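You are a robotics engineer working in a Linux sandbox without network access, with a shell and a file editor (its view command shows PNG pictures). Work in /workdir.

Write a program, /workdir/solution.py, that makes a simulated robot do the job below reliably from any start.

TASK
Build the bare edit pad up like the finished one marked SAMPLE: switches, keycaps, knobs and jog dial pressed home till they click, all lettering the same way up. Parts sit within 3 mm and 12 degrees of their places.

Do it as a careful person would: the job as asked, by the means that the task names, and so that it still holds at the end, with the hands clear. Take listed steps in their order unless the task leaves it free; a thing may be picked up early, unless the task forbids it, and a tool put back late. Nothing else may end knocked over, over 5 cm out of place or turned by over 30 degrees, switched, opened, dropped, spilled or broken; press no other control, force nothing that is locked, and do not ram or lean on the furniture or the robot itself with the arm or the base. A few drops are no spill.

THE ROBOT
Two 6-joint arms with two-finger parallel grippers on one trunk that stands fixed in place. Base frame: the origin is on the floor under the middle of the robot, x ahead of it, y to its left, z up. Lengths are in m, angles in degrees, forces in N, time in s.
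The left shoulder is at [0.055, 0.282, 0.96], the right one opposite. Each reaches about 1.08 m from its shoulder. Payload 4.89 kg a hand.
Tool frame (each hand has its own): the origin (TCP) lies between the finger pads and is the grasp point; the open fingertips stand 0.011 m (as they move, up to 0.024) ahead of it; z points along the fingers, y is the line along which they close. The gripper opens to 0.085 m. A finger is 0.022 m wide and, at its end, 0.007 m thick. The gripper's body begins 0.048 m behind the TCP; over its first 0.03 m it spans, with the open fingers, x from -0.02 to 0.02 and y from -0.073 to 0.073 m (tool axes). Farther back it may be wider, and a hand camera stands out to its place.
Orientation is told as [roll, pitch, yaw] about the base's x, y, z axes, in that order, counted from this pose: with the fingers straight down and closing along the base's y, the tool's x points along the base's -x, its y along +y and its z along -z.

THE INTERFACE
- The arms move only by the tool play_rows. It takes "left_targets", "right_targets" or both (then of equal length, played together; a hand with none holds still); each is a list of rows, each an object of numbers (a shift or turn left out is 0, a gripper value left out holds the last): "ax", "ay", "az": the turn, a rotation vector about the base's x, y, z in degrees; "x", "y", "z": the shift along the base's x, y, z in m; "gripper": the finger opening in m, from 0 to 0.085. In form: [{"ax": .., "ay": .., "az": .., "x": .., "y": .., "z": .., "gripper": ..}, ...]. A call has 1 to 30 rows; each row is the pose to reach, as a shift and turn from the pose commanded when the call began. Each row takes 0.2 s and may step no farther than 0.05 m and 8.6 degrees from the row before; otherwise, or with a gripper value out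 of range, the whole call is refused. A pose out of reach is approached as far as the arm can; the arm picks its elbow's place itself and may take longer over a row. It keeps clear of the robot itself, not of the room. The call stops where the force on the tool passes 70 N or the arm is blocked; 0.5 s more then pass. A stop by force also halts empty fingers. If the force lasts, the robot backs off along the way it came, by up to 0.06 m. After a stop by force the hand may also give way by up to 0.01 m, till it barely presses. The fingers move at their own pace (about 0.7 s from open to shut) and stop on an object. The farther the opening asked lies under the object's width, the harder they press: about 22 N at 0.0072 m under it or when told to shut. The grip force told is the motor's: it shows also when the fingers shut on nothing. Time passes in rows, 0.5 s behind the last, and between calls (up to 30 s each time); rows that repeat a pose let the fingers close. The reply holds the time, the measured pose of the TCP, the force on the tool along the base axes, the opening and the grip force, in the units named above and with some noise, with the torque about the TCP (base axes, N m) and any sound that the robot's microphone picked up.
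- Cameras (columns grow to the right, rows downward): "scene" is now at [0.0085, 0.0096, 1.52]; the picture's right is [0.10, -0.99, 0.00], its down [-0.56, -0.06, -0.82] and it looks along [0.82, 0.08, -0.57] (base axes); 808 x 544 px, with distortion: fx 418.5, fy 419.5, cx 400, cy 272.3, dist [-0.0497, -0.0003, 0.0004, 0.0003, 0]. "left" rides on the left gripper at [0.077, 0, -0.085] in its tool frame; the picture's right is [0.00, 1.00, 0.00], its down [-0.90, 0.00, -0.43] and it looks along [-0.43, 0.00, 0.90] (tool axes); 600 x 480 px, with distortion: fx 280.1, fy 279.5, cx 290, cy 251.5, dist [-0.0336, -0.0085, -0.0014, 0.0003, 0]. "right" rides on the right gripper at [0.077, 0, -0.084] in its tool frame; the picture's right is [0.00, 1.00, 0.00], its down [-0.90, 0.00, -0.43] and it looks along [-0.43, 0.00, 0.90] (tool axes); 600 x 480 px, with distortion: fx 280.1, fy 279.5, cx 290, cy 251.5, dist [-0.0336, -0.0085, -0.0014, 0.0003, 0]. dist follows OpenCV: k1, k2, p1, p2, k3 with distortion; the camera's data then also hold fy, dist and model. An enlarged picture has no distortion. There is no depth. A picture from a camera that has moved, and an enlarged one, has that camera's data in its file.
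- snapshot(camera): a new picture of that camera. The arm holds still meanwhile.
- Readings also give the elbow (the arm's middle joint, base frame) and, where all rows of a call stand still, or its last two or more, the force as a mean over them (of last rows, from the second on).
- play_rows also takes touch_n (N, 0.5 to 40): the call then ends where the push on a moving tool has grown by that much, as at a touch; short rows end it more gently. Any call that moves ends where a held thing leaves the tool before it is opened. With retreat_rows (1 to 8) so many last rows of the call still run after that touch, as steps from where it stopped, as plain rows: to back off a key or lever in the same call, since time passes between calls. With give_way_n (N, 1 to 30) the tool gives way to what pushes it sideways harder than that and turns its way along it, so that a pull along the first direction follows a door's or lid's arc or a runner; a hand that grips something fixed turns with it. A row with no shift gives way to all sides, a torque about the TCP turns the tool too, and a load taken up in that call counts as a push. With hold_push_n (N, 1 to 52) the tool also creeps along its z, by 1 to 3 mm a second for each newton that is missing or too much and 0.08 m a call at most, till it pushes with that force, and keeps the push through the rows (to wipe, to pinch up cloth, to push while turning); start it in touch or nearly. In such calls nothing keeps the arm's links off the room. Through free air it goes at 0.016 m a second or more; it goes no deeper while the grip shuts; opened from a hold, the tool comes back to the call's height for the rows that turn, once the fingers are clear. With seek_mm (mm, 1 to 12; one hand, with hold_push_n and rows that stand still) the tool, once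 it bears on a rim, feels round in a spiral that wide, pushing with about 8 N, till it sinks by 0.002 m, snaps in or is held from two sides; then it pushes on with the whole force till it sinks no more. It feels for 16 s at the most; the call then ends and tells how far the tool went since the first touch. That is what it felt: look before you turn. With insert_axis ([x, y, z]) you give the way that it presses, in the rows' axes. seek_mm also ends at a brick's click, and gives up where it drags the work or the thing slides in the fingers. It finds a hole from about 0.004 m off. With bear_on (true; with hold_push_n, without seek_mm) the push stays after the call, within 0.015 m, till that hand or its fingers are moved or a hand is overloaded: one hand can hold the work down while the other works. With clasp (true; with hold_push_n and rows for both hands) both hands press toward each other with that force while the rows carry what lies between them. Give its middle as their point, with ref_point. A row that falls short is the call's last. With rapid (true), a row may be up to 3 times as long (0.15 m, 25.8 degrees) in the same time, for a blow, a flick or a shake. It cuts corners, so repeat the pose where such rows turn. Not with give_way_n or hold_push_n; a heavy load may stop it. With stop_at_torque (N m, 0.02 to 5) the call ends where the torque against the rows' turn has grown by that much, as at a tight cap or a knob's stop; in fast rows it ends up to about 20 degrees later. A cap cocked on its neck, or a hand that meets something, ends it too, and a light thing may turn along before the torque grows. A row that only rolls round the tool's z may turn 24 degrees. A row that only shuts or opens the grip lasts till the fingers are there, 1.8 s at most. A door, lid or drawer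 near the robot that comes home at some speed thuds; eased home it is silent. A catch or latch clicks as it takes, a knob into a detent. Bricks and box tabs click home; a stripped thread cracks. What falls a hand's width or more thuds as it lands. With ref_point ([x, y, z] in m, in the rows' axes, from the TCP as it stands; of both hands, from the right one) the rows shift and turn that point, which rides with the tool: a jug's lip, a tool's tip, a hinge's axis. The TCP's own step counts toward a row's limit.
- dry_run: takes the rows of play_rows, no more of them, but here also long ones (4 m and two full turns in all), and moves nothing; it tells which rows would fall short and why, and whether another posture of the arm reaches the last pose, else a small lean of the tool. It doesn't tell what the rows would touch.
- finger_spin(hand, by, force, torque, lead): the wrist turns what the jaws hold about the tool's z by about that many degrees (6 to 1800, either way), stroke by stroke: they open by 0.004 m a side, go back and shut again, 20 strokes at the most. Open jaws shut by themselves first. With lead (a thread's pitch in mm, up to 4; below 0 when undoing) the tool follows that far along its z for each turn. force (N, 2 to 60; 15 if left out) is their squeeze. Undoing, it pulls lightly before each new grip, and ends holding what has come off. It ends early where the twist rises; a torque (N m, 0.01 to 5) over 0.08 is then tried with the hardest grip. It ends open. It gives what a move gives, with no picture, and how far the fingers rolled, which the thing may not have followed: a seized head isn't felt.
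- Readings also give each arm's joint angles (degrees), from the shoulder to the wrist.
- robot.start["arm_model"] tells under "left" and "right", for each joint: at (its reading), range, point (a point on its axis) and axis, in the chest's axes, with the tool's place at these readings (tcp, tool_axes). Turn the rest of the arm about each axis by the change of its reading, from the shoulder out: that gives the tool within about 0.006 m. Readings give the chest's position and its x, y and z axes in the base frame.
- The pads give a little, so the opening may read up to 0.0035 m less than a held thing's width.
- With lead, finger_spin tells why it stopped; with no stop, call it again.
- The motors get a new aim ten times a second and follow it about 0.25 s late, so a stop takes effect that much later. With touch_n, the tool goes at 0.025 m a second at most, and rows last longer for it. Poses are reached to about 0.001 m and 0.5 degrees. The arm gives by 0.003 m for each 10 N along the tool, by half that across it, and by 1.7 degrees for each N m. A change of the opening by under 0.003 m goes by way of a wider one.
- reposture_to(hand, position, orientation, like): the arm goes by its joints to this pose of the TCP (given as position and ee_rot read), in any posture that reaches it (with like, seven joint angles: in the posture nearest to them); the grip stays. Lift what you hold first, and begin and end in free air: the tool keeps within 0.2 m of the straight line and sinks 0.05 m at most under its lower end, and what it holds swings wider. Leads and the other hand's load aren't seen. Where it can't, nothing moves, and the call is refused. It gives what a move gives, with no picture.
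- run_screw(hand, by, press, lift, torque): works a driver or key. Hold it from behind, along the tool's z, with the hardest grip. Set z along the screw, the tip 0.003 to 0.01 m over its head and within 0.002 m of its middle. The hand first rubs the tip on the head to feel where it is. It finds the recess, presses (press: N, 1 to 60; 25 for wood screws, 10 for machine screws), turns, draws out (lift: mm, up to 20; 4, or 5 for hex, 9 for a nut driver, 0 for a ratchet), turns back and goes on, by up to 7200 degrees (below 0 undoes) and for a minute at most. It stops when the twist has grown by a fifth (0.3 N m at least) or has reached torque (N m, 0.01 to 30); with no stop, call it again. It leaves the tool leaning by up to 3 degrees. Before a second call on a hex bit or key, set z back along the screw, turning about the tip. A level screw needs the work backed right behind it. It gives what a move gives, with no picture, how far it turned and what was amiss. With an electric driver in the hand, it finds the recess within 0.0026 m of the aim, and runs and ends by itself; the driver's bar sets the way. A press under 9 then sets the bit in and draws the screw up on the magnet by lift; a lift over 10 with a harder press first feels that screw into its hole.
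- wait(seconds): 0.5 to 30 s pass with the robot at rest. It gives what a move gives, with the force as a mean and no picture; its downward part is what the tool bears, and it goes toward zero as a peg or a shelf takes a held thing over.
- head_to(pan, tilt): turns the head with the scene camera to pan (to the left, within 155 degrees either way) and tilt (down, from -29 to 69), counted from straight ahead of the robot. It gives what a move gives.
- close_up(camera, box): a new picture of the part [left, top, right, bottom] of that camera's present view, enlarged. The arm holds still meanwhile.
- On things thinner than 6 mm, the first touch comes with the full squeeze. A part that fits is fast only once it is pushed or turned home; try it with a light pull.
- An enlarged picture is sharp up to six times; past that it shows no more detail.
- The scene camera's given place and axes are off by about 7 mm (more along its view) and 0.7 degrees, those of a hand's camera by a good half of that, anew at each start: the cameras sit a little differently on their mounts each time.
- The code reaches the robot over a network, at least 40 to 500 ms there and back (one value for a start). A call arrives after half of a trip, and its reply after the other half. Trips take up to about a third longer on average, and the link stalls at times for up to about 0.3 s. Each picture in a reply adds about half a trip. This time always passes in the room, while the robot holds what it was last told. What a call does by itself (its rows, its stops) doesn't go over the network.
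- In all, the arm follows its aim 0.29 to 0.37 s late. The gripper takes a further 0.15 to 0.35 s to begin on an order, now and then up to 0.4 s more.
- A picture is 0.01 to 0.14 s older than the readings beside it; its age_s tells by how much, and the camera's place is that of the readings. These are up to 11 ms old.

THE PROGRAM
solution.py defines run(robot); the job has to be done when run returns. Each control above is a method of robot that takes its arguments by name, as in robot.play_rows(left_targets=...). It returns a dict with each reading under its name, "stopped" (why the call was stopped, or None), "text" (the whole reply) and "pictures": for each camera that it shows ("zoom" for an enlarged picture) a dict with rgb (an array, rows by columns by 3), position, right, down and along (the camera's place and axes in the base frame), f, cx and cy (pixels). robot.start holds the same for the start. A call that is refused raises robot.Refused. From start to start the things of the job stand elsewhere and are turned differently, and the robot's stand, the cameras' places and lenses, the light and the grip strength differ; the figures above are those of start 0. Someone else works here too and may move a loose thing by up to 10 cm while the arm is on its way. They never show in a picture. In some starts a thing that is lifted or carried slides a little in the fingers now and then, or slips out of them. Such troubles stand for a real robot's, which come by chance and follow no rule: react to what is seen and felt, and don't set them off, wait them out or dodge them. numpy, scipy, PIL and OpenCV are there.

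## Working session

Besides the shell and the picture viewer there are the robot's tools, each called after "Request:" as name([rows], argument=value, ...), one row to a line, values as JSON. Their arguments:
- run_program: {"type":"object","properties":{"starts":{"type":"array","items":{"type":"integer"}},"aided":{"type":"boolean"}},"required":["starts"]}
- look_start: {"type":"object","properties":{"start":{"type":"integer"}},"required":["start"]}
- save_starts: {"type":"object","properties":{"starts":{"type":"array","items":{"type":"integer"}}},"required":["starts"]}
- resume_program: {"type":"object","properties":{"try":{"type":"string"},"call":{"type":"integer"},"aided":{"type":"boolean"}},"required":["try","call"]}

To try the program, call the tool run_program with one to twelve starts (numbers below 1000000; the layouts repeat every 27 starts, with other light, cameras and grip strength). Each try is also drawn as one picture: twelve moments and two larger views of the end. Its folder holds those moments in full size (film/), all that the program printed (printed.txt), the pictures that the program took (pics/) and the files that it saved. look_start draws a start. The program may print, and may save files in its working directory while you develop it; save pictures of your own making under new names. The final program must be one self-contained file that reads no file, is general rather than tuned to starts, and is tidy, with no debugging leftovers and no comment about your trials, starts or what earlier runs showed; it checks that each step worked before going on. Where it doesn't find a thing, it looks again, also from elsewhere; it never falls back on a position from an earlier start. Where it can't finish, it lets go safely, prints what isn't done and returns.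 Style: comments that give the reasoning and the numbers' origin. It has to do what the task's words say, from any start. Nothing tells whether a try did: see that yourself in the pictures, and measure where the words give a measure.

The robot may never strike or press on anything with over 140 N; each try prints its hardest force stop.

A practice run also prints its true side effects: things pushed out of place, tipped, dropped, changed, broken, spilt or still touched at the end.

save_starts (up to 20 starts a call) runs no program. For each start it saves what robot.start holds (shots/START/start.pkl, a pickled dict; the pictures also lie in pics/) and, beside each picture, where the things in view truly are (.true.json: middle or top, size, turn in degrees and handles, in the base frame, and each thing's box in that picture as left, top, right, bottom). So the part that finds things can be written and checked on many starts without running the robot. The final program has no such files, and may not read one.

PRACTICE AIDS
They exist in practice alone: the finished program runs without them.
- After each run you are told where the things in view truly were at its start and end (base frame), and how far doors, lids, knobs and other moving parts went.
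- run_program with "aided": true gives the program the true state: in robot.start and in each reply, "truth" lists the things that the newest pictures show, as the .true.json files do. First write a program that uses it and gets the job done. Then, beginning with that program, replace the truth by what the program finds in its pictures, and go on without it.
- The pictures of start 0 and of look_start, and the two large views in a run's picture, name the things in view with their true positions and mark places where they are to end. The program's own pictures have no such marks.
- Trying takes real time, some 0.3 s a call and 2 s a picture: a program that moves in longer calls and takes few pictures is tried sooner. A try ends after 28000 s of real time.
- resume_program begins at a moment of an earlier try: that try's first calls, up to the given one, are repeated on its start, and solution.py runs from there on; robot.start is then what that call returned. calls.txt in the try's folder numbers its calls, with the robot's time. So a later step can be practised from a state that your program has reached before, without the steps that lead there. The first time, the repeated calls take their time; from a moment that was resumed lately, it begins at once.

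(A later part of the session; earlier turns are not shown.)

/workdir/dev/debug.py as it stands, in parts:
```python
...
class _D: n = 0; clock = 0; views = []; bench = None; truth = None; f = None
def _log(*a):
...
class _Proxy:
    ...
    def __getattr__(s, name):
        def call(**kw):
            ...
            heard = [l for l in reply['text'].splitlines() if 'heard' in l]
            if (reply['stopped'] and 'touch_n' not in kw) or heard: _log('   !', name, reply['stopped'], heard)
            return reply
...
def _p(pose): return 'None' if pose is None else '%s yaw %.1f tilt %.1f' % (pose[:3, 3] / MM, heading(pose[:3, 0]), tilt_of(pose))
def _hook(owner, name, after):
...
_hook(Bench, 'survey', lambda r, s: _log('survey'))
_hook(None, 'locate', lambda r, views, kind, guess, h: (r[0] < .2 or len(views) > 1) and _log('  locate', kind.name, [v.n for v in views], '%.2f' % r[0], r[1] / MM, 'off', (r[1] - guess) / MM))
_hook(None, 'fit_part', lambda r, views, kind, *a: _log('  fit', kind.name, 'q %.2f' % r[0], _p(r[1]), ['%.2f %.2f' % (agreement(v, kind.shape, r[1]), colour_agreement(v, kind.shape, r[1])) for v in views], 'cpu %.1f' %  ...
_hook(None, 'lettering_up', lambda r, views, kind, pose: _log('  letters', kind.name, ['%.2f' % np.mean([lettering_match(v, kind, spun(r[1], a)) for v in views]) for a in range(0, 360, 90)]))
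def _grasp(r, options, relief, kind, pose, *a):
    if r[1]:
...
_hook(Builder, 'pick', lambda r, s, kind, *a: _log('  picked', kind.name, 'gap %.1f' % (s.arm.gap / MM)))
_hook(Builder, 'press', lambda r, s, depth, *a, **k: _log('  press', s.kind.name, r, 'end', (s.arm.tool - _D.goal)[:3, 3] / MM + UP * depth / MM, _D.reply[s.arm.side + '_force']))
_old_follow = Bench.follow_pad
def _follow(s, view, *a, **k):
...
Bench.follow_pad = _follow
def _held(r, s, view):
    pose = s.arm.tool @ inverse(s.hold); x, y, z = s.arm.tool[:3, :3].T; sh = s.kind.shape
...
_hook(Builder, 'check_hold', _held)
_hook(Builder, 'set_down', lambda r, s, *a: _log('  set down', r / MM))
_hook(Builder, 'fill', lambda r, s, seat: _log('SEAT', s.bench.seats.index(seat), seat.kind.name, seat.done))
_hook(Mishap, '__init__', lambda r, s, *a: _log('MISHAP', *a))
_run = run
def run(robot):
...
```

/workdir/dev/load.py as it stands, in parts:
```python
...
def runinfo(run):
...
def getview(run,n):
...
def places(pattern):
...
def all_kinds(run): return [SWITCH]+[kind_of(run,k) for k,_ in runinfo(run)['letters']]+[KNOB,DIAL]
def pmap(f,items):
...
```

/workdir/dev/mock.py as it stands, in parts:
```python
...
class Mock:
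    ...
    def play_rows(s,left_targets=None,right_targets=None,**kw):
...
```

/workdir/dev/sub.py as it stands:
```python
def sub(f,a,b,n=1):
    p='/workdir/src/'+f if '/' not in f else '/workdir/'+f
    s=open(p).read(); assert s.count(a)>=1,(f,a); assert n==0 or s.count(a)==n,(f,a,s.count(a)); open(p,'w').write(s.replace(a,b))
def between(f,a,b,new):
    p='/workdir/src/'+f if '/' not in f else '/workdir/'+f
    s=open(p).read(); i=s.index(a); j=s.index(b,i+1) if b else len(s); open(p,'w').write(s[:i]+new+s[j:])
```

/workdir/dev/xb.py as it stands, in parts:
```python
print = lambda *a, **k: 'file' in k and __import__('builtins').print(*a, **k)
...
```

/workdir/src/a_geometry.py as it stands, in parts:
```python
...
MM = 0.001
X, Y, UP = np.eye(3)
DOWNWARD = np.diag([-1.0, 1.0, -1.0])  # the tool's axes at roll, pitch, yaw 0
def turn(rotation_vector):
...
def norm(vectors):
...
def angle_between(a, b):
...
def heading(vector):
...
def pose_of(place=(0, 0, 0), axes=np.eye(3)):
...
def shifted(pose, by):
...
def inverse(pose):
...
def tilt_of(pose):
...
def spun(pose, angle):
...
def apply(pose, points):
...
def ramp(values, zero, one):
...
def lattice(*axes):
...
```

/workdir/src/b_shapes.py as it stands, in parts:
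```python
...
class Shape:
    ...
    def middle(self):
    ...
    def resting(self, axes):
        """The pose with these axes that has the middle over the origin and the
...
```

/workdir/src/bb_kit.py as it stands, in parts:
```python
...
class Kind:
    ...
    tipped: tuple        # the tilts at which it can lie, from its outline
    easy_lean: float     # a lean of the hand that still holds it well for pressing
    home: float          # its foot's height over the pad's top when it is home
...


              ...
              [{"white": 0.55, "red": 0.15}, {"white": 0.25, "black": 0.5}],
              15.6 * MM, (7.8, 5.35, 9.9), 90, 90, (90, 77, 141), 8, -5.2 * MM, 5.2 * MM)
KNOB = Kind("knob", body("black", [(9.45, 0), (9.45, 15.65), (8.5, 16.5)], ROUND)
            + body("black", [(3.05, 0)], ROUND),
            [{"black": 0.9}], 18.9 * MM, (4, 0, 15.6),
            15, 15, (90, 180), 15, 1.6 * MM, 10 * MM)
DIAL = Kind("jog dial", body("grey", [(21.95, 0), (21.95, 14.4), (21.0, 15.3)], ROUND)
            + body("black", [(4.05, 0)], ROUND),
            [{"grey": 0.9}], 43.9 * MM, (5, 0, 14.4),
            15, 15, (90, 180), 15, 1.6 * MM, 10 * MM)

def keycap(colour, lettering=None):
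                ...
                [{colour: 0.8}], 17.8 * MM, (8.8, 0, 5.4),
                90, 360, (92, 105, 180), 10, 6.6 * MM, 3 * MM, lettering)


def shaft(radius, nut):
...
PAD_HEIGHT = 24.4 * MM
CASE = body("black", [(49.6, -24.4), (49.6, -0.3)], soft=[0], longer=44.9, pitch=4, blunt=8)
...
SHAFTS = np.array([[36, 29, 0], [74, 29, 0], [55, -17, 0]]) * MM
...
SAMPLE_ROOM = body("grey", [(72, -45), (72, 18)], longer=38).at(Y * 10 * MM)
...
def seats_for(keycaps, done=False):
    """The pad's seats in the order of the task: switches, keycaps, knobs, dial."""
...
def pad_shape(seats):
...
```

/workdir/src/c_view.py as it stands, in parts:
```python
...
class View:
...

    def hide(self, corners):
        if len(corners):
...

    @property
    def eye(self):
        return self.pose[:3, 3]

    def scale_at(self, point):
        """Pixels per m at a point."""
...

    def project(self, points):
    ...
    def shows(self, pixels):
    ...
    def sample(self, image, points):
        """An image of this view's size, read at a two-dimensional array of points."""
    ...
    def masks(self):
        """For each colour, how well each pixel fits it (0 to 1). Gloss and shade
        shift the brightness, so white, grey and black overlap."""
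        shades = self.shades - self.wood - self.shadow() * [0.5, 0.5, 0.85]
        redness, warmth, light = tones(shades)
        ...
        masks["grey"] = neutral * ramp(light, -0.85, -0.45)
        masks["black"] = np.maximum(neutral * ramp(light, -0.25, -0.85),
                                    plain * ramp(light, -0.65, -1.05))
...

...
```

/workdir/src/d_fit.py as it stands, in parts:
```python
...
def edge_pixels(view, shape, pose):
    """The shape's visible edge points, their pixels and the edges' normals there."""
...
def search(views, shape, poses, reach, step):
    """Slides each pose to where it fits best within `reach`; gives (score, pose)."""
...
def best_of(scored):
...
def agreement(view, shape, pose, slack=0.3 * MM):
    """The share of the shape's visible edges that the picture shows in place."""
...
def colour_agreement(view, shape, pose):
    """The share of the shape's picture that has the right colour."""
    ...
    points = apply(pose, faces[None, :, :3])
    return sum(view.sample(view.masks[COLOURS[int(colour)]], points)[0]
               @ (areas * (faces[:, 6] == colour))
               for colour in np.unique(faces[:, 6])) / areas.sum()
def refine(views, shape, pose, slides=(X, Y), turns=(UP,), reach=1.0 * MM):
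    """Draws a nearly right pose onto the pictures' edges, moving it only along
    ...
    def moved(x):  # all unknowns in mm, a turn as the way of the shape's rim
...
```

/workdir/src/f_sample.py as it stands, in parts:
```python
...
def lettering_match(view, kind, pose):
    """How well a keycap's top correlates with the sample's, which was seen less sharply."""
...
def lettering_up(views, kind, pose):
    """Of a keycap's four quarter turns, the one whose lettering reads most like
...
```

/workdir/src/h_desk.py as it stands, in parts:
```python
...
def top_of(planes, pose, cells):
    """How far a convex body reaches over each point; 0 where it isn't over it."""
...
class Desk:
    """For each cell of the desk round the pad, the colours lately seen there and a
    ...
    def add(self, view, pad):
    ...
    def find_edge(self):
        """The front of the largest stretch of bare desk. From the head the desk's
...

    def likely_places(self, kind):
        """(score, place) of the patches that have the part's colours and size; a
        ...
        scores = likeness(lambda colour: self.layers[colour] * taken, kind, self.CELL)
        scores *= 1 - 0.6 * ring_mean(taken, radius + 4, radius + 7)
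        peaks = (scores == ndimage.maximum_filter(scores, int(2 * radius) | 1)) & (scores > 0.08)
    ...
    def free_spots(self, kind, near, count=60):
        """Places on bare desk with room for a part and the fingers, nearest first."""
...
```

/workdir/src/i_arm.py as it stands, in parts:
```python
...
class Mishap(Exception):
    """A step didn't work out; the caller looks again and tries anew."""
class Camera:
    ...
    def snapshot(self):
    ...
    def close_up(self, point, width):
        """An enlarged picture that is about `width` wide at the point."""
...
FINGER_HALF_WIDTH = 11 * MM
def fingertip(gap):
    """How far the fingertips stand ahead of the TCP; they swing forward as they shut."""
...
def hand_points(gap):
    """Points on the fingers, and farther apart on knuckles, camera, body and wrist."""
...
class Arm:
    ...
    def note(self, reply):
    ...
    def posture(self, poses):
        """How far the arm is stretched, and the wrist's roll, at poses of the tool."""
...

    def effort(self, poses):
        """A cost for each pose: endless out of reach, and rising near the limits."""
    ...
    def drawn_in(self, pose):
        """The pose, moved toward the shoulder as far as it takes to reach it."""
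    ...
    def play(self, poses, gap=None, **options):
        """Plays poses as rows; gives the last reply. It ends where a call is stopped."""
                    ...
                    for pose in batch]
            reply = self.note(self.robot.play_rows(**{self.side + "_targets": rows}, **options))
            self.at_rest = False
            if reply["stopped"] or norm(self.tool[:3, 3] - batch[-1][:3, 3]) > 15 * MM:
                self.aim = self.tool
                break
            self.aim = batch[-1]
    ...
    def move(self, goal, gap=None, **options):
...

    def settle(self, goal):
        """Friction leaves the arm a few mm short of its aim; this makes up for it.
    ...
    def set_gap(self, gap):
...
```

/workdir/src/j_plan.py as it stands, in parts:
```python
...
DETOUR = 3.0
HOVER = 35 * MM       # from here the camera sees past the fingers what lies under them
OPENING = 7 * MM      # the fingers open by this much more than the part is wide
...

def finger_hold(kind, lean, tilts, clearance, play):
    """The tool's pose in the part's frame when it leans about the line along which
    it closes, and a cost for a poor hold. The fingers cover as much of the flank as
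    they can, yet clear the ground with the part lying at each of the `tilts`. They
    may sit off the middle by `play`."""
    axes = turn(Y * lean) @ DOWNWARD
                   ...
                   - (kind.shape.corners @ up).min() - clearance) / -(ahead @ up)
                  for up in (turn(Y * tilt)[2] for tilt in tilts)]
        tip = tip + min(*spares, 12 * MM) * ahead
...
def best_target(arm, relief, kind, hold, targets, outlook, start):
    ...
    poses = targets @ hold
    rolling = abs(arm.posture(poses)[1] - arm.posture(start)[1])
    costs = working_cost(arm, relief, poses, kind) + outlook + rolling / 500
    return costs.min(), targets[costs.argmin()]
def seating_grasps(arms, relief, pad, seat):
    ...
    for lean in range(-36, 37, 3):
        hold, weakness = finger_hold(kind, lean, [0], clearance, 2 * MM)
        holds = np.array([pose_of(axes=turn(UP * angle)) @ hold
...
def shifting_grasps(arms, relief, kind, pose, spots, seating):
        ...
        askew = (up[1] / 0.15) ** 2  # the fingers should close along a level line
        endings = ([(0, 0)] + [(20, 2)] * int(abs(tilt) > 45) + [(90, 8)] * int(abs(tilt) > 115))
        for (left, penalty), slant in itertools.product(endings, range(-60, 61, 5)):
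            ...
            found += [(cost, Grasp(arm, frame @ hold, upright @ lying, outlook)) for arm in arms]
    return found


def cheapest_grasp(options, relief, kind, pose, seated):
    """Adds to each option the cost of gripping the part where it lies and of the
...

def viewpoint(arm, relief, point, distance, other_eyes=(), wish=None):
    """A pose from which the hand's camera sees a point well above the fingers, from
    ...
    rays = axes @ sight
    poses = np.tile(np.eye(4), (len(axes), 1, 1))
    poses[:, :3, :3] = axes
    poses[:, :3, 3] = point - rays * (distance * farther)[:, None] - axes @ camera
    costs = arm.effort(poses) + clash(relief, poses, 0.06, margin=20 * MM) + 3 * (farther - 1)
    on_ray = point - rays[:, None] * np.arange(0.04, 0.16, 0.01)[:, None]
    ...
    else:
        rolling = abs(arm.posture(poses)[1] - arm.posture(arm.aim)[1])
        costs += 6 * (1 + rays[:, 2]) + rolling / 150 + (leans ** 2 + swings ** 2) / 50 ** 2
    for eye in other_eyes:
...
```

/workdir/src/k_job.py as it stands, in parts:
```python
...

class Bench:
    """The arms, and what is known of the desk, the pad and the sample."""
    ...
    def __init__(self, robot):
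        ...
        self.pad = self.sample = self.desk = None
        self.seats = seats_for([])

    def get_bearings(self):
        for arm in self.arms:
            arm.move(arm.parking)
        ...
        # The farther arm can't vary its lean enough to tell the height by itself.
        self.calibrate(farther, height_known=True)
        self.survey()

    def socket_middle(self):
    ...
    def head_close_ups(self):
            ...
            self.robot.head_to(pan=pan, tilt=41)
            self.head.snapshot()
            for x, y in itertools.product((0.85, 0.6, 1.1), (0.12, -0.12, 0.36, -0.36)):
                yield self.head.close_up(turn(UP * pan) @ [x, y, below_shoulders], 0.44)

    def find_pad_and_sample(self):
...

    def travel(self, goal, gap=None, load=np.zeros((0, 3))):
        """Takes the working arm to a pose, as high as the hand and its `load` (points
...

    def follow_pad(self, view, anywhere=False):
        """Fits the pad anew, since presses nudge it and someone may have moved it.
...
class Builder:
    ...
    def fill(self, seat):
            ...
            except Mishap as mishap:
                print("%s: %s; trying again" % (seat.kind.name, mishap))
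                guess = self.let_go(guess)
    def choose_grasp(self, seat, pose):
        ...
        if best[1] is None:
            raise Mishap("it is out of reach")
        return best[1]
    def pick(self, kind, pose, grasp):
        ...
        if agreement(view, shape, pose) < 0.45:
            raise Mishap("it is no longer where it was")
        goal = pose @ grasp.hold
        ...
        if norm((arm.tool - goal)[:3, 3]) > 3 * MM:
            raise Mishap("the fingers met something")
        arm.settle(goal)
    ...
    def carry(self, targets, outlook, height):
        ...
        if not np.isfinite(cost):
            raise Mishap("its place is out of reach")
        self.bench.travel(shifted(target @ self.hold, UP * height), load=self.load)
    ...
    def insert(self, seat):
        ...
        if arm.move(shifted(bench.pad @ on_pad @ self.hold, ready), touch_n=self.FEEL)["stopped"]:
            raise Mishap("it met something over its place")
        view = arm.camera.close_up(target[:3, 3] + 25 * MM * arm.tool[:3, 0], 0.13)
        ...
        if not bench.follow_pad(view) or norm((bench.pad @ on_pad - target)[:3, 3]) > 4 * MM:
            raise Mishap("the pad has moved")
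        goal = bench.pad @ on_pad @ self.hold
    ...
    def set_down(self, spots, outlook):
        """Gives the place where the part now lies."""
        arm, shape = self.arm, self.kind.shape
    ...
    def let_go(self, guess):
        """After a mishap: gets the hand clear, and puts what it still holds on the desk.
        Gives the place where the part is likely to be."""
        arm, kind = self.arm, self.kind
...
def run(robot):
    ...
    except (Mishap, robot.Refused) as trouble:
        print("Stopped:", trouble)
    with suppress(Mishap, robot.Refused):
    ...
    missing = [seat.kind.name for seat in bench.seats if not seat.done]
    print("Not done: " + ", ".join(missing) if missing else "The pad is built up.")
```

```bash
cd /workdir && export OMP_NUM_THREADS=1 && cat > src/g_parts.py <<'E'
# ----------------------------------------------------------------------------
# Recognising loose parts
# ----------------------------------------------------------------------------

# Qualities of a fit. A thing that merely has a part's colour and width, such as a
# plug or a memory stick, shares three of its sides at most and stays under the second.
SURE_FIT, FAIR_FIT = 0.72, 0.64
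UPRIGHT = 10  # a part tilted less than this stands on its foot


def ring_mean(layer, inner, outer):
    """The mean of a map in a ring round each cell; radii in cells."""
    ticks = np.arange(-int(outer), int(outer) + 1)
    distance = np.hypot(ticks, ticks[:, None])
    ring = np.float32((distance >= inner) & (distance <= outer))
    return cv2.filter2D(np.float32(layer), -1, ring / ring.sum())


def likeness(layer_of, kind, cell):
    """How far each cell of the colour maps has all of a part's colours within its
    size, against an even ground (1 for a good match). Its first look is the likeliest."""
    radius = kind.width / 2 / cell
    scores = []
    for look, likelihood in zip(kind.looks, (1, 0.7)):
        matches = []
        for colour, share in look.items():
            layer = layer_of(colour) / share
            ground, square = (ring_mean(layer ** n, 1.8 * radius, 2.4 * radius) for n in (1, 2))
            excess = ring_mean(layer, 0, radius) - ground - np.sqrt(abs(square - ground ** 2)) / 2
            matches.append(0.8 * excess.clip(0, 1) + 0.2 * excess.clip(0, 1.5))
        scores.append(likelihood * np.prod(matches, axis=0) ** (1 / len(look)))
    return np.max(scores, axis=0)


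def locate(views, kind, guess, heights):
    """The place near `guess`, at one of the heights, that has the part's colours
    in all views; gives (likeness, place)."""
    ticks = np.arange(-72, 73, 1.5) * MM
    offsets = lattice(ticks, ticks, [0]).reshape(len(ticks), len(ticks), 3)
    found = []
    for height in heights:
        points = offsets + [guess[0], guess[1], height]
        scores = np.mean([likeness(lambda colour: view.sample(view.masks[colour], points),
                                   kind, 1.5 * MM) for view in views], axis=0)
        scores *= ramp(norm(offsets), 50 * MM, 10 * MM)
        found.append((scores.max(), points.reshape(-1, 3)[scores.argmax()]))
    return best_of(found)


def spill(view, kind, pose):
    """How much of the part's colours goes on past its outline, beyond what the
    ground has of them all round."""
    outside = np.ones_like(view.unhidden)
    for hull in kind.shape.hulls:
        cv2.fillConvexPoly(outside, view.outline(apply(pose, hull)), 0)
    distance = cv2.distanceTransform(outside, cv2.DIST_L2, 3) / view.scale_at(pose[:3, 3])
    band = (distance > 0.7 * MM) & (distance < 2.2 * MM)
    values = np.max([view.masks[colour][band] for look in kind.looks for colour in look], axis=0)
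    values = values.clip(0, 1)
    return max(values.mean() - np.median(values), 0) if band.any() else 1


def fit_quality(views, kind, pose):
    """Mostly the share of edges in place. Each view may shift the part by the few
    tenths of a mm by which the views disagree."""
    shape = kind.shape
    edges, colour, spilt = np.mean(
        [(agreement(view, shape, refine([view], shape, pose, turns=(), reach=0.4 * MM)),
          colour_agreement(view, shape, pose), spill(view, kind, pose)) for view in views], axis=0)
    return edges - 0.6 * max(0.6 - colour, 0) - 0.6 * spilt


def poses_lying(views, kind, tilt, ground):
    """The few best poses of a part that lies with this tilt over a point of the ground."""
    poses = [shifted(kind.shape.resting(turn(UP * yaw) @ turn(Y * tilt)), ground)
             for yaw in np.arange(0, kind.grip_step if tilt % 180 == 0 else 360, 7.5)]
    scores, poses = map(np.array, zip(*search(views, kind.shape, poses, 7 * MM, 0.7 * MM)))
    peaks = np.flatnonzero(scores == ndimage.maximum_filter(scores, 7, mode="wrap"))
    return [refine(views, kind.shape, poses[n]) for n in peaks[np.argsort(-scores[peaks])[:4]]]


def judged(views, kind, pose, doubt=0.0):
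    """(quality, kind, pose), with a keycap turned as its lettering says. Only an
    upright one shows lettering, which tells more than its outline does."""
    quality = fit_quality(views, kind, pose) - doubt
    if kind.lettering is not None and tilt_of(pose) < UPRIGHT:
        correlation, pose = lettering_up(views, kind, pose)
        quality += np.interp(correlation, [0.4, 0.8], [-0.3, 0.1])
    return quality, kind, pose


def identify(views, wanted, kinds, middle, desk_height, pad_height):
    """Which part lies at a place, and how; gives (quality, kind, pose). All kinds of
    a like colour compete, in every way they can rest on the desk. Only if none fits
    well is the wanted one tried on top of something, and leaning."""
    fits = []
    for kind in kinds:
        score, place = locate(views, kind, middle, [desk_height + kind.shape.middle[2]])
        if kind is wanted or (score > 0.3 and norm((place - middle)[:2]) < 10 * MM):
            fits += [judged(views, kind, pose) for tilt in (0, *kind.tipped)
                     for pose in poses_lying(views, kind, tilt, np.r_[place[:2], desk_height])]
    if best_of(fits)[0] > SURE_FIT + 0.04:
        return best_of(fits)

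    shape = wanted.shape
    for tilt in (0, *wanted.tipped, 25, 55, 120, 155):
        rise = apply(shape.resting(turn(Y * tilt)), shape.middle)[2]
        for ground in {max(middle[2] - rise, desk_height), pad_height or desk_height}:
            place = locate(views, wanted, middle, [ground + rise])[1]
            for pose in poses_lying(views, wanted, tilt, np.r_[place[:2], ground])[:2]:
                # More unknowns always gain a little, hence the doubts.
                level = refine(views, shape, pose, (X, Y, UP), reach=1.5 * MM)
                leaning = refine(views, shape, level, (X, Y, UP), (X, Y, UP), 1.5 * MM)
                fits += [judged(views, wanted, each, doubt)
                         for each, doubt in ((level, 0.04), (leaning, 0.07))
                         if apply(each, shape.corners)[:, 2].min() > desk_height - 1.5 * MM]
    return best_of(fits)


E
cat > /tmp/e.py <<'E'
exec(open('dev/sub.py').read())
between('c_view.py','    def hide','    @property\n    def eye','''    def outline(self, corners):
        return cv2.convexHull(np.int32(self.project(corners).clip(-9999, 9999).round()))

    def hide(self, corners):
        if len(corners):
            cv2.fillConvexPoly(self.unhidden, self.outline(corners), 0)
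            cv2.polylines(self.unhidden, [self.outline(corners)], True, 0, 7)

''')
sub('c_view.py','''        """For each colour, how well each pixel fits it (0 to 1). Gloss and shade
        shift the brightness, so white, grey and black overlap."""''','''        """For each colour, how well each pixel fits it (0 to 1). Gloss and shade
        shift the brightness, so white, grey and black overlap. Black goes on to 2,
        so that a black part stands out from the dark pad."""''')
sub('c_view.py','neutral * ramp(light, -0.25, -0.85),','neutral * np.interp(light, [-1.9, -0.85, -0.25], [2, 1, 0]),')
sub('d_fit.py','points)[0]\n','points)[0].clip(0, 1)\n')
sub('h_desk.py','scores *= 1 - 0.6 * ring_mean(taken, radius + 4, radius + 7)','scores *= 1 - 0.6 * ramp(ring_mean(self.limits > 5 * MM, radius + 4, radius + 7), 0, 0.4)')
E
python /tmp/e.py; cat > dev/tid.py <<'E'
exec(open('dev/load.py').read())
D=pickle.load(open('dev/set.pkl','rb')); P={(r,ns):n for r,n,ns,p in places('012*')}
def work(i):
    run,ns,place,name,tilt=D[i]; views=[getview(run,n) for n in ns]; h=runinfo(run)['desk']; out=[]; K=all_kinds(run)
    want={name,P.get((run,ns)),{'knob':'black keycap','black keycap':'knob','white keycap':'switch'}.get(name)}
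    for k in K:
        if k.name not in want: continue
        t=time.time(); s,p=locate(views,k,place,h+k.shape.middle[2]+np.arange(0,46,3)*MM)
        if s>.2 and norm((p-place)[:2])<.02:
            q,kk,pose=identify(views,k,K,p,h,None); out.append((i,k.name,kk.name,q,tilt_of(pose),(apply(pose,kk.shape.corners)[:,2].min()-h)/MM,time.time()-t,s))
        elif k.name==name: print('missed',i,name,s)
    return out
F=sum(pmap(work,range(len(D))),[])
ok=lambda f:f[2]==D[f[0]][3] and abs(f[4]-D[f[0]][4])<16 and abs(f[5])<.1
fmt=lambda f:'%d %s want %s got %s q%.2f t%.0f z%.1f'%(f[0],D[f[0]][3:],f[1][:5],f[2][:5],*f[3:6])
G=sorted([f for f in F if ok(f)],key=lambda f:f[3]); print(len(G),'right; time',np.mean([f[6] for f in G]),'min locate',min(f[7] for f in G if f[1]==f[2])); print(*map(fmt,G[:6]),sep='\n')
print('WRONG',*[fmt(f) for f in F if D[f[0]][3] and not ok(f)],sep='\n')
J=sorted([f for f in F if not D[f[0]][3] and f[1]==f[2]],key=lambda f:-f[3]); print(len(J),'junk; time',np.mean([f[6] for f in J]),*map(fmt,J[:6]),sep='\n')
E
time python dev/tid.py; cat > dev/trank.py <<'E'
exec(open('dev/load.py').read())
D=pickle.load(open('dev/set.pkl','rb'))+[('012_start3',0,np.array([.786,.513,.787]),'switch',141)]
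for s in (2,3,4,16,19,25):
    run=f'012_start{s}'; vs=[getview(run,i['n']) for i in runinfo(run)['views'] if i['name']=='scene'][-4:]; pad=vs[0].i['pad']; d=Desk(pad)
    for v in vs: d.add(v,pad)
    d.find_edge(); b=Bench.__new__(Bench); b.desk=d; b.pad=pad; b.sample=runinfo(run)['sample']; b.seats=seats_for([]); out=[]
    for k in all_kinds(run):
        c=b.candidates(k,[]); T=[x[2] for x in D if x[0]==run and x[3]==k.name]
        r=sorted(min([i for i,p in enumerate(c) if norm((p-t)[:2])<.016]+[99]) for t in T)
        if r!=list(range(len(r))): out.append((k.name,r))
    print(s,out)
E
python dev/trank.py
```

```text
222 right; time 1.5167851125871814 min locate 0.54616123
245 ('knob', 90) want black got knob q0.70 t90 z0.0
245 ('knob', 90) want knob got knob q0.70 t90 z0.0
248 ('knob', 90) want black got knob q0.70 t90 z0.0
235 ('knob', 90) want knob got knob q0.74 t90 z0.0
235 ('knob', 90) want black got knob q0.74 t90 z0.0
213 ('black keycap', 0) want black got black q0.77 t0 z0.0
WRONG
248 ('knob', 90) want knob got knob q0.71 t88 z-0.6
45
junk; time
2.912068642510308
107 (None, 0) want green got green q0.61 t92 z0.0
20 (None, 0) want red k got red k q0.56 t92 z0.0
56 (None, 0) want blue  got blue  q0.55 t105 z0.0
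71 (None, 0) want green got green q0.53 t105 z29.5
116 (None, 0) want orang got orang q0.53 t155 z1.0
206 (None, 0) want blue  got blue  q0.52 t92 z0.0
2 [('switch', [0, 1, 2, 3, 4, 5, 7, 8]), ('black keycap', [2])]
3 [('switch', [0, 1, 2, 3, 4, 5, 6, 8]), ('red keycap', [2]), ('black keycap', [1]), ('knob', [0, 2]), ('jog dial', [0, 99])]
4 [('switch', [0, 1, 2, 3, 4, 5, 6, 8]), ('red keycap', [1]), ('black keycap', [1]), ('knob', [0, 2])]
16 [('knob', [1, 2])]
19 [('knob', [0, 2])]
25 [('black keycap', [1])]
real	4m22.889s
user	8m36.565s
sys	0m2.859s
```

```bash
cd /workdir && export OMP_NUM_THREADS=1 && cat > /tmp/e.py <<'E'
exec(open('dev/sub.py').read())
between('k_job.py','    def follow_pad',None,'''    def follow_pad(self, view, reach=0.13, yaws=(0,)):
        """Fits the pad anew, since presses nudge it and someone may have moved it.
        Tells whether the picture shows it within `reach`."""
        shape = pad_shape(self.seats)
        _, rough = best_of(search([view], shape, [spun(self.pad, y) for y in yaws], reach, 3 * MM))
        starts = [self.pad]
        if norm(apply(rough, SHAFTS) - apply(self.pad, SHAFTS)).max() > 1 * MM:
            near = [spun(rough, yaw) for yaw in np.arange(-4, 4.1, 0.8)]
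            starts.append(best_of(search([view], shape, near, 6 * MM, 1 * MM))[1])
        poses = [refine([view], shape, start, reach=1.5 * MM) for start in starts]
        score, pose = best_of((agreement(view, shape, pose), pose) for pose in poses)
        if score > 0.6:
            self.pad = pose
        return score > 0.6

    def seek_pad(self, load=NO_LOAD):
        """Looks for the pad from where the hand is, then from higher up and elsewhere."""
        eyes = []
        for distance in (None, 0.3, 0.3, 0.36):
            if distance:
                _, pose = viewpoint(self.arm, self.relief(), self.pad[:3, 3], distance, eyes)
                self.travel(pose, load=load)
            view = self.arm.camera.snapshot()
            view.hide(apply(self.arm.tool, load))
            if self.follow_pad(view) or self.follow_pad(view, yaws=range(0, 360, 4)):
                self.desk.add(view, self.pad)
                return
            eyes.append(view.eye)
        raise Mishap("the pad is out of sight")

    def seat_at(self, kind, pose):
        """The seat into which a part at this pose has sunk, or None."""
        place = (inverse(self.pad) @ pose)[:3, 3]
        for seat in self.seats:
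            if (seat.kind is kind and tilt_of(pose) < UPRIGHT
                    and norm((place - seat.foot)[:2]) < 3 * MM
                    and place[2] < kind.home + 0.7 * kind.stroke):
                return seat
        return None

    def candidates(self, kind, passed, hints):
        """The likely places of a loose part, best first, without those `passed`."""
        seats = apply(self.pad, [seat.place for seat in self.seats])
        twins = [p for p, seat in zip(seats, self.seats) if seat.done and seat.kind is kind]
        places = []
        for score, place in self.desk.likely_places(kind, self.pad):
            ground = place - UP * Desk.PART_MIDDLE
            if (top_of(SAMPLE_ROOM.planes[0], self.sample, ground) > 60 * MM
                    or any(norm((place - other)[:2]) < 14 * MM for other in twins + passed)):
                continue
            if norm((seats - place)[:, :2]).min() < 10 * MM:
                score *= 0.4  # more likely a piece of the pad
            distance = norm(place - hints[-1]) if hints else 0.15 * norm(place - self.pad[:3, 3])
            places.append((score * np.exp(-distance / 0.4), place))
        return [place for _, place in sorted(places, key=lambda pair: -pair[0])]

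    def examine(self, kind, place):
        """Looks at a place from two sides; gives (quality, pose) of a loose part of
        this kind there."""
        views, heights = [], self.desk.height + kind.shape.middle[2] + np.arange(0, 46, 3) * MM
        on_pad = top_of(CASE.planes[0], self.pad, place * [1, 1, 0]) > 0
        place = np.r_[place[:2], heights[0] + on_pad * PAD_HEIGHT]
        for _ in range(2):
            camera = self.look_at(place, other_eyes=[view.eye for view in views],
                                  arm=self.arm if views else None)
            self.desk.add(camera.snapshot(), self.pad)
            views.append(camera.close_up(place, 0.07 + 1.6 * kind.width))
            score, place = locate(views, kind, place, heights if views[1:] else [place[2]])
            if score < 0.2:
                return 0, None
        quality, seen, pose = identify(views, kind, {seat.kind for seat in self.seats}, place,
                                       self.desk.height, self.desk.height + on_pad * PAD_HEIGHT)
        if seen is not kind or quality < FAIR_FIT:
            return 0, None
        if pose[2, 3] > self.desk.height + PAD_HEIGHT / 2 and tilt_of(pose) < UPRIGHT:
            # So high up, it may be a fitted part on a pad that has been moved.
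            self.seek_pad()
            seat = self.seat_at(kind, pose)
            if seat and seat.done:
                return 0, None
        if kind.grip_step < 90 and tilt_of(pose) > UPRIGHT:
            pose = spun(pose, heading(pose[2, :2]))  # a round part: so that its y is level
        return quality, pose

    def sweep(self):
        """Adds views from above to the map: the head can't see behind things."""
        for y, x in itertools.product((0.4, 0.2, 0, -0.2, -0.4), (-0.08, 0.1)):
            with suppress(Mishap):
                camera = self.look_at(self.pad[:3, 3] + [x, y, 0], 0.25)
                self.desk.add(camera.snapshot(), self.pad)

    def find(self, kind, hints):
        """The pose of a loose part, or None. It looks at the hinted places, then at the
        likely ones, and takes a doubtful fit only if none of them holds a sure one.
        Failing that it maps the desk anew, from the head and then also from the hands."""
        for thoroughness in range(3):
            if thoroughness:
                self.survey()
            if thoroughness == 2:
                self.sweep()
            passed, fits = [], [(0, None)]
            for count in range(6 + 4 * thoroughness):
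                places = hints[count:] or self.candidates(kind, passed, hints)
                if not places or fits[-1][0] > SURE_FIT:
                    break
                if count >= len(hints):
                    passed.append(places[0])
                with suppress(Mishap):
                    fits.append(self.examine(kind, places[0]))
            _, pose = best_of(fits)
            if pose is not None:
                return pose
        return None


''')
sub('k_job.py','load=np.zeros((0, 3))','load=NO_LOAD')
sub('k_job.py','class Bench:','NO_LOAD = np.zeros((0, 3))\n\n\nclass Bench:')
sub('k_job.py','''        self.head.snapshot()
        self.desk = Desk(self.pad)''','''        self.head.snapshot()
        if self.calibrated:
            self.follow_pad(self.head.close_up(self.pad[:3, 3], 0.5), yaws=range(-40, 41, 4))
        self.desk = Desk(self.pad)''')
sub('k_job.py','''        self.seats = seats_for([])

    def get''','''        self.seats = seats_for([])
        self.calibrated = False

    def get''')
sub('k_job.py','''height_known=True)
''','''height_known=True)
        self.calibrated = True
''')
sub('g_parts.py','middle, desk_height, pad_height):','middle, desk_height, ground_height):')
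sub('g_parts.py','pad_height or desk_height}','ground_height}')
sub('h_desk.py','def likely_places(self, kind):','def likely_places(self, kind, pad):')
sub('h_desk.py','''        scores *= 1 - 0.6 * ramp(ring_mean(self.limits > 5 * MM, radius + 4, radius + 7), 0, 0.4)
''','''        crowded = ramp(ring_mean(self.limits > 5 * MM, radius + 4, radius + 7), 0, 0.4)
        scores *= np.where(top_of(CASE.planes[0], pad, self.cells) > 0, 0.6, 1 - 0.6 * crowded)
''')
# planning
sub('j_plan.py','def finger_hold(kind, lean, tilts, clearance, play):','def finger_hold(kind, lean, clearances, play):')
sub('j_plan.py','''    they can, yet clear the ground with the part lying at each of the `tilts`. They
    may sit off the middle by `play`."""''','''    they can, yet keep each (tilt of the part, clearance over the ground). They may
    sit off the middle by `play`."""''')
sub('j_plan.py','for up in (turn(Y * tilt)[2] for tilt in tilts)]','for up, clearance in ((turn(Y * tilt)[2], c) for tilt, c in clearances)]')
sub('j_plan.py','lean, [0], clearance, 2 * MM)','lean, [(0, clearance)], 2 * MM)')
between('j_plan.py','        endings = ','    return found\n\n\ndef cheapest','''        endings = [(0, 0), (kind.settling / 2, 0.7), (kind.settling, 2), (100, 8)]
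        for (left, penalty), slant in itertools.product(endings, range(-60, 61, 5)):
            left, lean = np.copysign(left, tilt), slant - tilt
            if abs(lean + left) > 60 or abs(up[1]) > 0.7 or (left and abs(left) > abs(tilt) - 20):
                continue
            # The fingers may end a little under the part, which then has that far to fall.
            hold, weakness = finger_hold(kind, lean, [(tilt, TIP_CLEARANCE), (left, -2 * MM)], 8 * MM)
            lying = kind.shape.resting(turn(frame[:3, 1] * left))
            fingers = apply(lying @ frame @ hold, hand_points(kind.width)[0])
            fall = max(TIP_CLEARANCE - fingers[:, 2].min(), 0)
            cost = (DETOUR + penalty + weakness + askew + fall / (4 * MM)
                    + (slant ** 2 + (lean + left) ** 2) / 40 ** 2)
            found += [(cost, Grasp(arm, frame @ hold, upright @ shifted(lying, UP * fall), outlook))
                      for arm in arms]
''')
sub('j_plan.py','relief, kind, pose, seated):','relief, kind, pose):')
sub('j_plan.py','def viewpoint(','''def poses_of(places, axes):
    poses = np.tile(np.eye(4), (len(axes), 1, 1))
    poses[:, :3, :3], poses[:, :3, 3] = axes, places
    return poses


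def pressing_pose(arm, relief, point):
    """The best pose for the shut fingertips to bear on a point; gives (cost, pose).
    Where the hand has to lean, they bear with their lower edge."""
    yaws, leans = lattice(range(0, 360, 15), range(-30, 31, 5)).T
    axes = turn(np.outer(yaws, UP)) @ turn(np.outer(leans, Y)) @ DOWNWARD
    edge = -np.sign(leans)[:, None] * (FINGER_HALF_WIDTH - 1 * MM)
    poses = poses_of(point - edge * axes[..., 0] - fingertip(0) * axes[..., 2], axes)
    costs = (arm.effort(poses) + arm.effort(pose_of(UP * HOVER) @ poses) + (leans / 10) ** 2
             + clash(relief, poses, 0, margin=-1 * MM) + arm.rolling(poses, arm.aim) / 300)
    return costs.min(), poses[costs.argmin()]


def viewpoint(''')
sub('j_plan.py','''    poses = np.tile(np.eye(4), (len(axes), 1, 1))
    poses[:, :3, :3] = axes
    poses[:, :3, 3] = point - rays * (distance * farther)[:, None] - axes @ camera
''','''    poses = poses_of(point - rays * (distance * farther)[:, None] - axes @ camera, axes)
''')
sub('j_plan.py','''        rolling = abs(arm.posture(poses)[1] - arm.posture(arm.aim)[1])
        costs += 6 * (1 + rays[:, 2]) + rolling / 150 + (leans ** 2 + swings ** 2) / 50 ** 2''','''        costs += (6 * (1 + rays[:, 2]) + arm.rolling(poses, arm.aim) / 150
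                  + (leans ** 2 + swings ** 2) / 50 ** 2)''')
sub('j_plan.py','''    rolling = abs(arm.posture(poses)[1] - arm.posture(start)[1])
    costs = working_cost(arm, relief, poses, kind) + outlook + rolling / 500''','''    costs = working_cost(arm, relief, poses, kind) + outlook + arm.rolling(poses, start) / 500''')
sub('i_arm.py','    def effort(','''    def rolling(self, poses, start):
        return abs(self.posture(poses)[1] - self.posture(start)[1])

    def effort(''')
sub('i_arm.py','''            reply = self.note(self.robot.play_rows(**{self.side + "_targets": rows}, **options))
''','''            try:
                reply = self.note(self.robot.play_rows(**{self.side + "_targets": rows}, **options))
            except self.robot.Refused as refusal:
                raise Mishap("the move was refused: %s" % refusal) from None
''')
sub('i_arm.py','    def settle(','''    def rise(self, height):
        return self.move(self.drawn_in(shifted(self.aim, UP * height)))

    def settle(''')
sub('bb_kit.py','    easy_lean: float ','    settling: float      # let go at this tilt, about half its tipping angle, it ends upright\n    easy_lean: float ')
sub('bb_kit.py','(90, 77, 141), 8,','(90, 77, 141), 22, 8,'); sub('bb_kit.py','(92, 105, 180), 10,','(92, 105, 180), 32, 10,')
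sub('bb_kit.py','''(4, 0, 15.6),
            15, 15, (90, 180), 15,''','''(4, 0, 15.6),
            15, 15, (90, 180), 24, 15,''')
sub('bb_kit.py','''(5, 0, 14.4),
            15, 15, (90, 180), 15,''','''(5, 0, 14.4),
            15, 15, (90, 180), 35, 15,''')
# debug hooks
between('dev/debug.py',"_hook(None, 'locate'","def _grasp","""_old_identify = identify
def identify(views, wanted, kinds, place, *a):
    t = time.process_time(); r = _old_identify(views, wanted, kinds, place, *a); k = r[1]
    _log('  id', wanted.name, [v.n for v in views], place / MM, '->', k.name, 'q %.2f' % r[0], _p(r[2]), 'cpu %.1f' % (time.process_time() - t),
         *(['%.2f' % np.mean([lettering_match(v, k, spun(r[2], a)) for v in views]) for a in range(0, 360, 90)] if k.lettering is not None else []))
    return r
_hook(Bench, 'examine', lambda r, s, kind, place: r[1] is None and _log('  nothing', kind.name, place / MM))
""")
between('dev/debug.py',"_hook(Builder, 'press'","_old_follow","""_hook(Builder, 'press', lambda r, s, goal: _log('  press', s.kind.name, r, 'end', (s.arm.tool - goal)[:3, 3] / MM, (_D.reply['stopped'] or '')[28:75]))
_hook(Builder, 'push_home', lambda r, s, seat: _log('  push_home', seat.kind.name, r))
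_hook(None, 'judged', lambda r, v, *a: setattr(_D, 'j', (r, v[0].n)))
_hook(Builder, 'is_home', lambda r, s, seat, **k: _log('  home', seat.kind.name, r, _D.j[1], 'q %.2f' % _D.j[0][0], _p(inverse(s.bench.pad @ pose_of(seat.foot)) @ _D.j[0][2])))
""")
between('dev/debug.py',"def _held","_hook(Builder, 'set_down'","""_old_hold = Builder.check_hold
def _held(s, view):
    old = s.hold
    try: _old_hold(s, view)
    finally: _log('    held', s.kind.name, view.n, *['%.2f' % agreement(view, s.kind.shape, s.arm.tool @ inverse(h)) for h in (old, s.hold)], (inverse(s.hold) - inverse(old))[:3, 3] / MM, 'gap %.1f' % (s.arm.gap / MM))
Builder.check_hold = _held
""")
sub('dev/debug.py',"if (reply['stopped'] and 'touch_n' not in kw) or heard: _log('   !', name, reply['stopped'], heard)","if (reply['stopped'] and 'seek_mm' not in kw) or heard: _log('   !', name, (reply['stopped'] or '')[:70], heard)")
sub('dev/debug.py',"lambda r, s, seat: _log('SEAT'","lambda r, s, seat, *a: _log('SEAT'")
sub('dev/debug.py',"_run = run","""def print(*a, **k):
    if 'file' in k or 'trying again' not in str(a[0]): __import__('builtins').print(*a, **k)
_run = run""")
E
python /tmp/e.py; cat > src/l_build.py <<'E'
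# ----------------------------------------------------------------------------
# Building up the pad
# ----------------------------------------------------------------------------

class Builder:
    FEEL = 5         # N; a touch that ends a move toward the desk or the pad
    PRESS = 12       # N; the parts click at 5 to 8, and round ones slide in the fingers from 15
    HOME = 1.3 * MM  # a part that hasn't clicked rests 2.3 mm or more over its home

    def __init__(self, bench):
        self.bench = bench
        self.kind = self.hold = None  # what the working hand holds, and how

    @property
    def arm(self):
        return self.bench.arm

    @property
    def held(self):
        return self.arm.tool @ inverse(self.hold)

    @property
    def load(self):
        return apply(inverse(self.hold), self.kind.shape.corners) if self.kind else NO_LOAD

    def build(self):
        seats = self.bench.seats
        for again in range(3):
            for seat in seats:
                if not seat.done and (seat.under is None or seat.under.done):
                    self.fill(seat, [apply(self.bench.pad, seat.place)] if again else [])
            with suppress(Mishap):
                self.review()
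            if all(seat.done for seat in seats):
                break

    def review(self):
        """Looks at every part on top once more: a finger may have dislodged it since."""
        bench = self.bench
        covered = [seat.under for seat in bench.seats if seat.done]
        bench.look_at(bench.pad[:3, 3])
        bench.seek_pad()
        for seat in bench.seats:
            if seat.done and seat not in covered:
                bench.look_at(apply(bench.pad, seat.foot))
                seat.done = self.is_home(seat, clicked=True)

    def fill(self, seat, hints):
        """Gets a part into its seat. `hints` are places to look for it first."""
        bench, kind = self.bench, seat.kind
        for _ in range(10):
            pose = None if seat.done else bench.find(kind, hints)
            if pose is None:
                return
            hints = [apply(pose, kind.shape.middle)]
            try:
                # Out of a seat comes nothing but a keycap that sits the wrong way round.
                there = bench.seat_at(kind, pose)
                if there:
                    there.done = self.is_home(there, clicked=False)
                    if there.done or kind.lettering is None:
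                        continue
                grasp = self.choose_grasp(seat, pose)
                self.pick(kind, pose, grasp)
                if grasp.spots is None:
                    hints = [apply(bench.pad, seat.place)]  # a stray part may block the seat
                    seat.done = self.insert(seat)
                else:
                    hints = [self.set_down(grasp.spots, grasp.outlook)]
            except Mishap as mishap:
                print("%s: %s; trying again" % (kind.name, mishap))
                hints += self.let_go()

    def choose_grasp(self, seat, pose):
        bench, kind = self.bench, seat.kind
        relief = bench.relief([(kind.shape, pose)])
        seating = seating_grasps(bench.arms, relief, bench.pad, seat)
        cost, grasp = cheapest_grasp(seating if tilt_of(pose) < UPRIGHT else [], relief, kind, pose)
        spots = bench.desk.free_spots(kind, bench.pad[:3, 3] - 0.1 * X)
        if seating and len(spots) and cost > seating[0][0] + DETOUR:
            shifting = shifting_grasps(bench.arms, relief, kind, pose, spots, seating)
            other_cost, other = cheapest_grasp(shifting, relief, kind, pose)
            grasp = other if other_cost < cost else grasp
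        if grasp is None:
            raise Mishap("it is out of reach")
        return grasp

    def pick(self, kind, pose, grasp):
        bench, arm, shape = self.bench, grasp.arm, kind.shape
        bench.use(arm)
        bench.travel(shifted(pose @ grasp.hold, UP * HOVER), kind.width + OPENING)
        view = arm.camera.close_up(apply(pose, shape.middle), 0.04 + kind.width)
        if view.shows(edge_pixels(view, shape, pose)[1]).mean() > 0.5:
            pose = refine([view], shape, pose, reach=1.5 * MM)
            if agreement(view, shape, pose) < 0.45:
                raise Mishap("it is no longer where it was")
        goal = pose @ grasp.hold
        above = shifted(goal, UP * np.ptp(apply(pose, shape.corners)[:, 2]))
        arm.move(above)
        arm.settle(above)
        arm.move(goal, touch_n=self.FEEL)
        if norm((arm.tool - goal)[:3, 3]) > 3 * MM:
            raise Mishap("the fingers met something")
        arm.settle(goal)
        arm.set_gap(0)
        # The fingers centre the part between them; across them it stays where it was.
        miss = (inverse(goal) @ arm.tool)[:3, 3]
        self.kind, self.hold = kind, grasp.hold @ pose_of(miss * [1, 0, 1])
        if not self.grips():
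            self.release()
            raise Mishap("the fingers didn't close on its sides")
        arm.rise(HOVER)
        if not self.grips():
            raise Mishap("it slipped as it was lifted")

    def grips(self):
        # The pads give by up to 3.5 mm.
        return -3.5 * MM < self.arm.gap - self.kind.width < 2 * MM

    def check_hold(self, view):
        """Takes a small shift of the part in the fingers into account. One picture
        can't tell a shift across the fingers from one along them, so after a larger
        one the part has to be gripped anew."""
        if not self.grips():
            raise Mishap("it has slipped")
        shape = self.kind.shape
        starts = self.held, search([view], shape, [self.held], 9 * MM, 0.7 * MM)[0][1]
        score, pose = best_of((agreement(view, shape, pose), pose) for pose in
                              (refine([view], shape, start, turns=()) for start in starts))
        if score > agreement(view, shape, self.held) + 0.15:
            if norm((pose - self.held)[:3, 3]) > 2 * MM:
                raise Mishap("it has slid in the fingers")
            self.hold = inverse(pose) @ self.arm.tool

    def placing_pose(self, targets, outlook=0):
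        """The tool's pose that puts the held part into the best of its possible poses."""
        cost, target = best_target(self.arm, self.bench.relief(), self.kind, self.hold,
                                   targets, outlook, self.arm.aim)
        return cost, target @ self.hold

    def hover(self, cost, goal):
        if not np.isfinite(cost):
            raise Mishap("its place is out of reach")
        self.bench.travel(shifted(goal, UP * HOVER), load=self.load)

    def hover_over_pad(self, plan):
        """Brings the hand over the pose that `plan` gives, and plans again if the pad
        has moved meanwhile. Gives that pose in the pad's frame."""
        bench = self.bench
        for _ in range(3):
            cost, goal = plan()
            on_pad = inverse(bench.pad) @ goal
            self.hover(cost, goal)
            bench.seek_pad(self.load)
            if np.allclose(bench.pad @ on_pad, goal, atol=[0.05, 0.05, 0.05, 3 * MM]):
                return on_pad
        raise Mishap("the pad doesn't stay in its place")

    def come_close(self, goal, kind):
        """Lowers the hand till the part would be just clear of its socket or shaft."""
        ready = shifted(goal, UP * (kind.stroke + 3 * MM))
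        if self.arm.move(ready, touch_n=self.FEEL)["stopped"]:
            raise Mishap("it met something over its place")
        self.arm.settle(ready)

    def insert(self, seat):
        """Presses the held part into its seat; tells whether it is home."""
        bench, arm, kind = self.bench, self.arm, seat.kind
        on_pad = self.hover_over_pad(lambda: self.placing_pose(seat_poses(bench.pad, seat)))
        self.come_close(bench.pad @ on_pad, kind)
        part_on_pad = on_pad @ inverse(self.hold)
        # Part and pad in one picture: what error the camera still has cancels out.
        view = arm.camera.close_up(apply(bench.pad, seat.foot) + 25 * MM * arm.tool[:3, 0], 0.13)
        self.check_hold(view)
        view.hide(apply(arm.tool, self.load))
        if not bench.follow_pad(view, reach=3 * MM):
            raise Mishap("the pad has moved")
        goal = bench.pad @ part_on_pad @ self.hold
        self.come_close(goal, kind)
        clicked = self.press(goal)
        deep = (arm.tool - goal)[2, 3] < self.HOME
        if not (clicked or deep or self.is_stuck()):
            raise Mishap("it doesn't go in")
        self.release()
        return self.is_home(seat, clicked=clicked and deep)

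    def press(self, goal):
        """Feels the held part into its seat and presses it; tells whether it clicked."""
        arm = self.arm
        reply = arm.play([arm.aim] * 10, hold_push_n=self.PRESS, seek_mm=4, insert_axis=[0, 0, -1])
        arm.aim = arm.tool
        return "snap" in reply["text"]

    def is_stuck(self):
        """A light pull, too short to lift the pad by more than a hair."""
        arm, start = self.arm, self.arm.aim
        reply = arm.play([shifted(start, UP * 3 * MM)] * 4)
        stuck = reply[arm.side + "_force"][2] < -2.5
        if stuck:
            arm.move(start)
        return stuck

    def is_home(self, seat, clicked):
        """A part that clicked and shows in its place is home. The microphone can miss a
        click, and a picture can be unclear: then the fingertips decide."""
        kind, home = seat.kind, self.bench.pad @ pose_of(seat.foot)
        view = self.arm.camera.close_up(apply(home, kind.shape.middle), 0.04 + kind.width)
        _, start = search([view], kind.shape, [home], 3 * MM, 0.7 * MM)[0]
        quality, _, pose = best_of(judged([view], kind, refine([view], kind.shape, each))
                                   for each in (home, start))
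        if quality > FAIR_FIT:
            if kind.lettering is not None and angle_between(pose[:3, 0], home[:3, 0]) > 45:
                return False
            if clicked and norm((pose - home)[:3, 3]) < 2.5 * MM:
                return True
        return self.push_home(seat)

    def push_home(self, seat):
        """Presses on the part with the shut fingertips; tells whether its top is then
        as high as it should be."""
        bench, arm, kind = self.bench, self.arm, seat.kind
        top = seat.foot + 2 * kind.shape.middle
        arm.set_gap(0)
        on_pad = self.hover_over_pad(
            lambda: pressing_pose(arm, bench.relief(), apply(bench.pad, top)))
        goal = bench.pad @ on_pad
        self.come_close(goal, kind)
        # The rows go on past home, because the arm gives by up to 0.7 mm for each newton.
        heights = np.arange(kind.stroke + 1 * MM, -0.7 * MM * self.PRESS, -2 * MM)
        arm.play([shifted(goal, UP * height) for height in heights], touch_n=self.PRESS)
        height = (arm.tool - goal)[2, 3]
        arm.rise(HOVER)
        return abs(height) < self.HOME

    def set_down(self, spots, outlook):
        """Gives the place where the part now lies."""
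        cost, goal = self.placing_pose(spots, outlook)
        self.hover(cost, goal)
        self.arm.move(shifted(goal, -UP * MM), touch_n=self.FEEL)
        return self.release()

    def release(self):
        """Opens the fingers just enough and lifts them off; gives the part's place."""
        place = apply(self.held, self.kind.shape.middle)
        self.arm.set_gap(min(max(self.kind.width, self.arm.gap) + OPENING, 0.085))
        self.kind = self.hold = None
        self.arm.rise(HOVER)
        return place

    def let_go(self):
        """After a mishap: gets the hand clear, and puts what it still holds on the desk.
        Gives the places where that part is likely to be."""
        arm, kind = self.arm, self.kind
        if arm:
            arm.rise(HOVER)
        if not kind:
            return []
        for _ in range(2):
            spots = self.bench.desk.free_spots(kind, self.held[:3, 3], 30)
            if arm.gap > 4 * MM and len(spots):
                axes = self.held[:3, :3]
                poses = np.array([shifted(kind.shape.resting(turn(UP * yaw) @ axes), spot)
                                  for spot in spots for yaw in range(0, 360, 30)])
                with suppress(Mishap):
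                    return [self.set_down(poses, 2 * norm((poses - self.held)[:, :3, 3]))]
        if arm.gap > 4 * MM:  # no free spot can be reached: down onto what lies beneath
            arm.move(shifted(arm.aim, UP * (self.bench.desk.height - self.held[2, 3])),
                     touch_n=self.FEEL)
        return [self.release()]


def run(robot):
    bench = Bench(robot)
    builder = Builder(bench)
    try:
        bench.get_bearings()
        builder.build()
    except (Mishap, robot.Refused) as trouble:
        print("Stopped:", trouble)
    with suppress(Mishap):
        builder.let_go()
        bench.use(None)
    missing = [seat.kind.name for seat in bench.seats if not seat.done]
    print("Not done: " + ", ".join(missing) if missing else "The pad is built up.")
E
dev/build.sh dev/debug.py; grep -n "hold_push\|touch_n\|snap" dev/mock.py | cut -c1-220
```

```text
2005 solution.py
46:    def snapshot(s,camera): return dict(stopped=None,text='',pictures={camera:s.render(camera,[0,0,*s.lens[camera].size])})
92:                if norm(o.pose[:3,3]-T[:3,3])<.25 and o is not s.held.get(a,[0])[0] and kw.get('touch_n',0)<10:
97:                if kw.get('touch_n',0)>=10:
101:                            q[:3,3]=x.foot; t.on=q; t.pose=s.pad.pose@q; s.tool[a]=t.pose@inverse(G); return s.reply('touch','heard: snap')
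```

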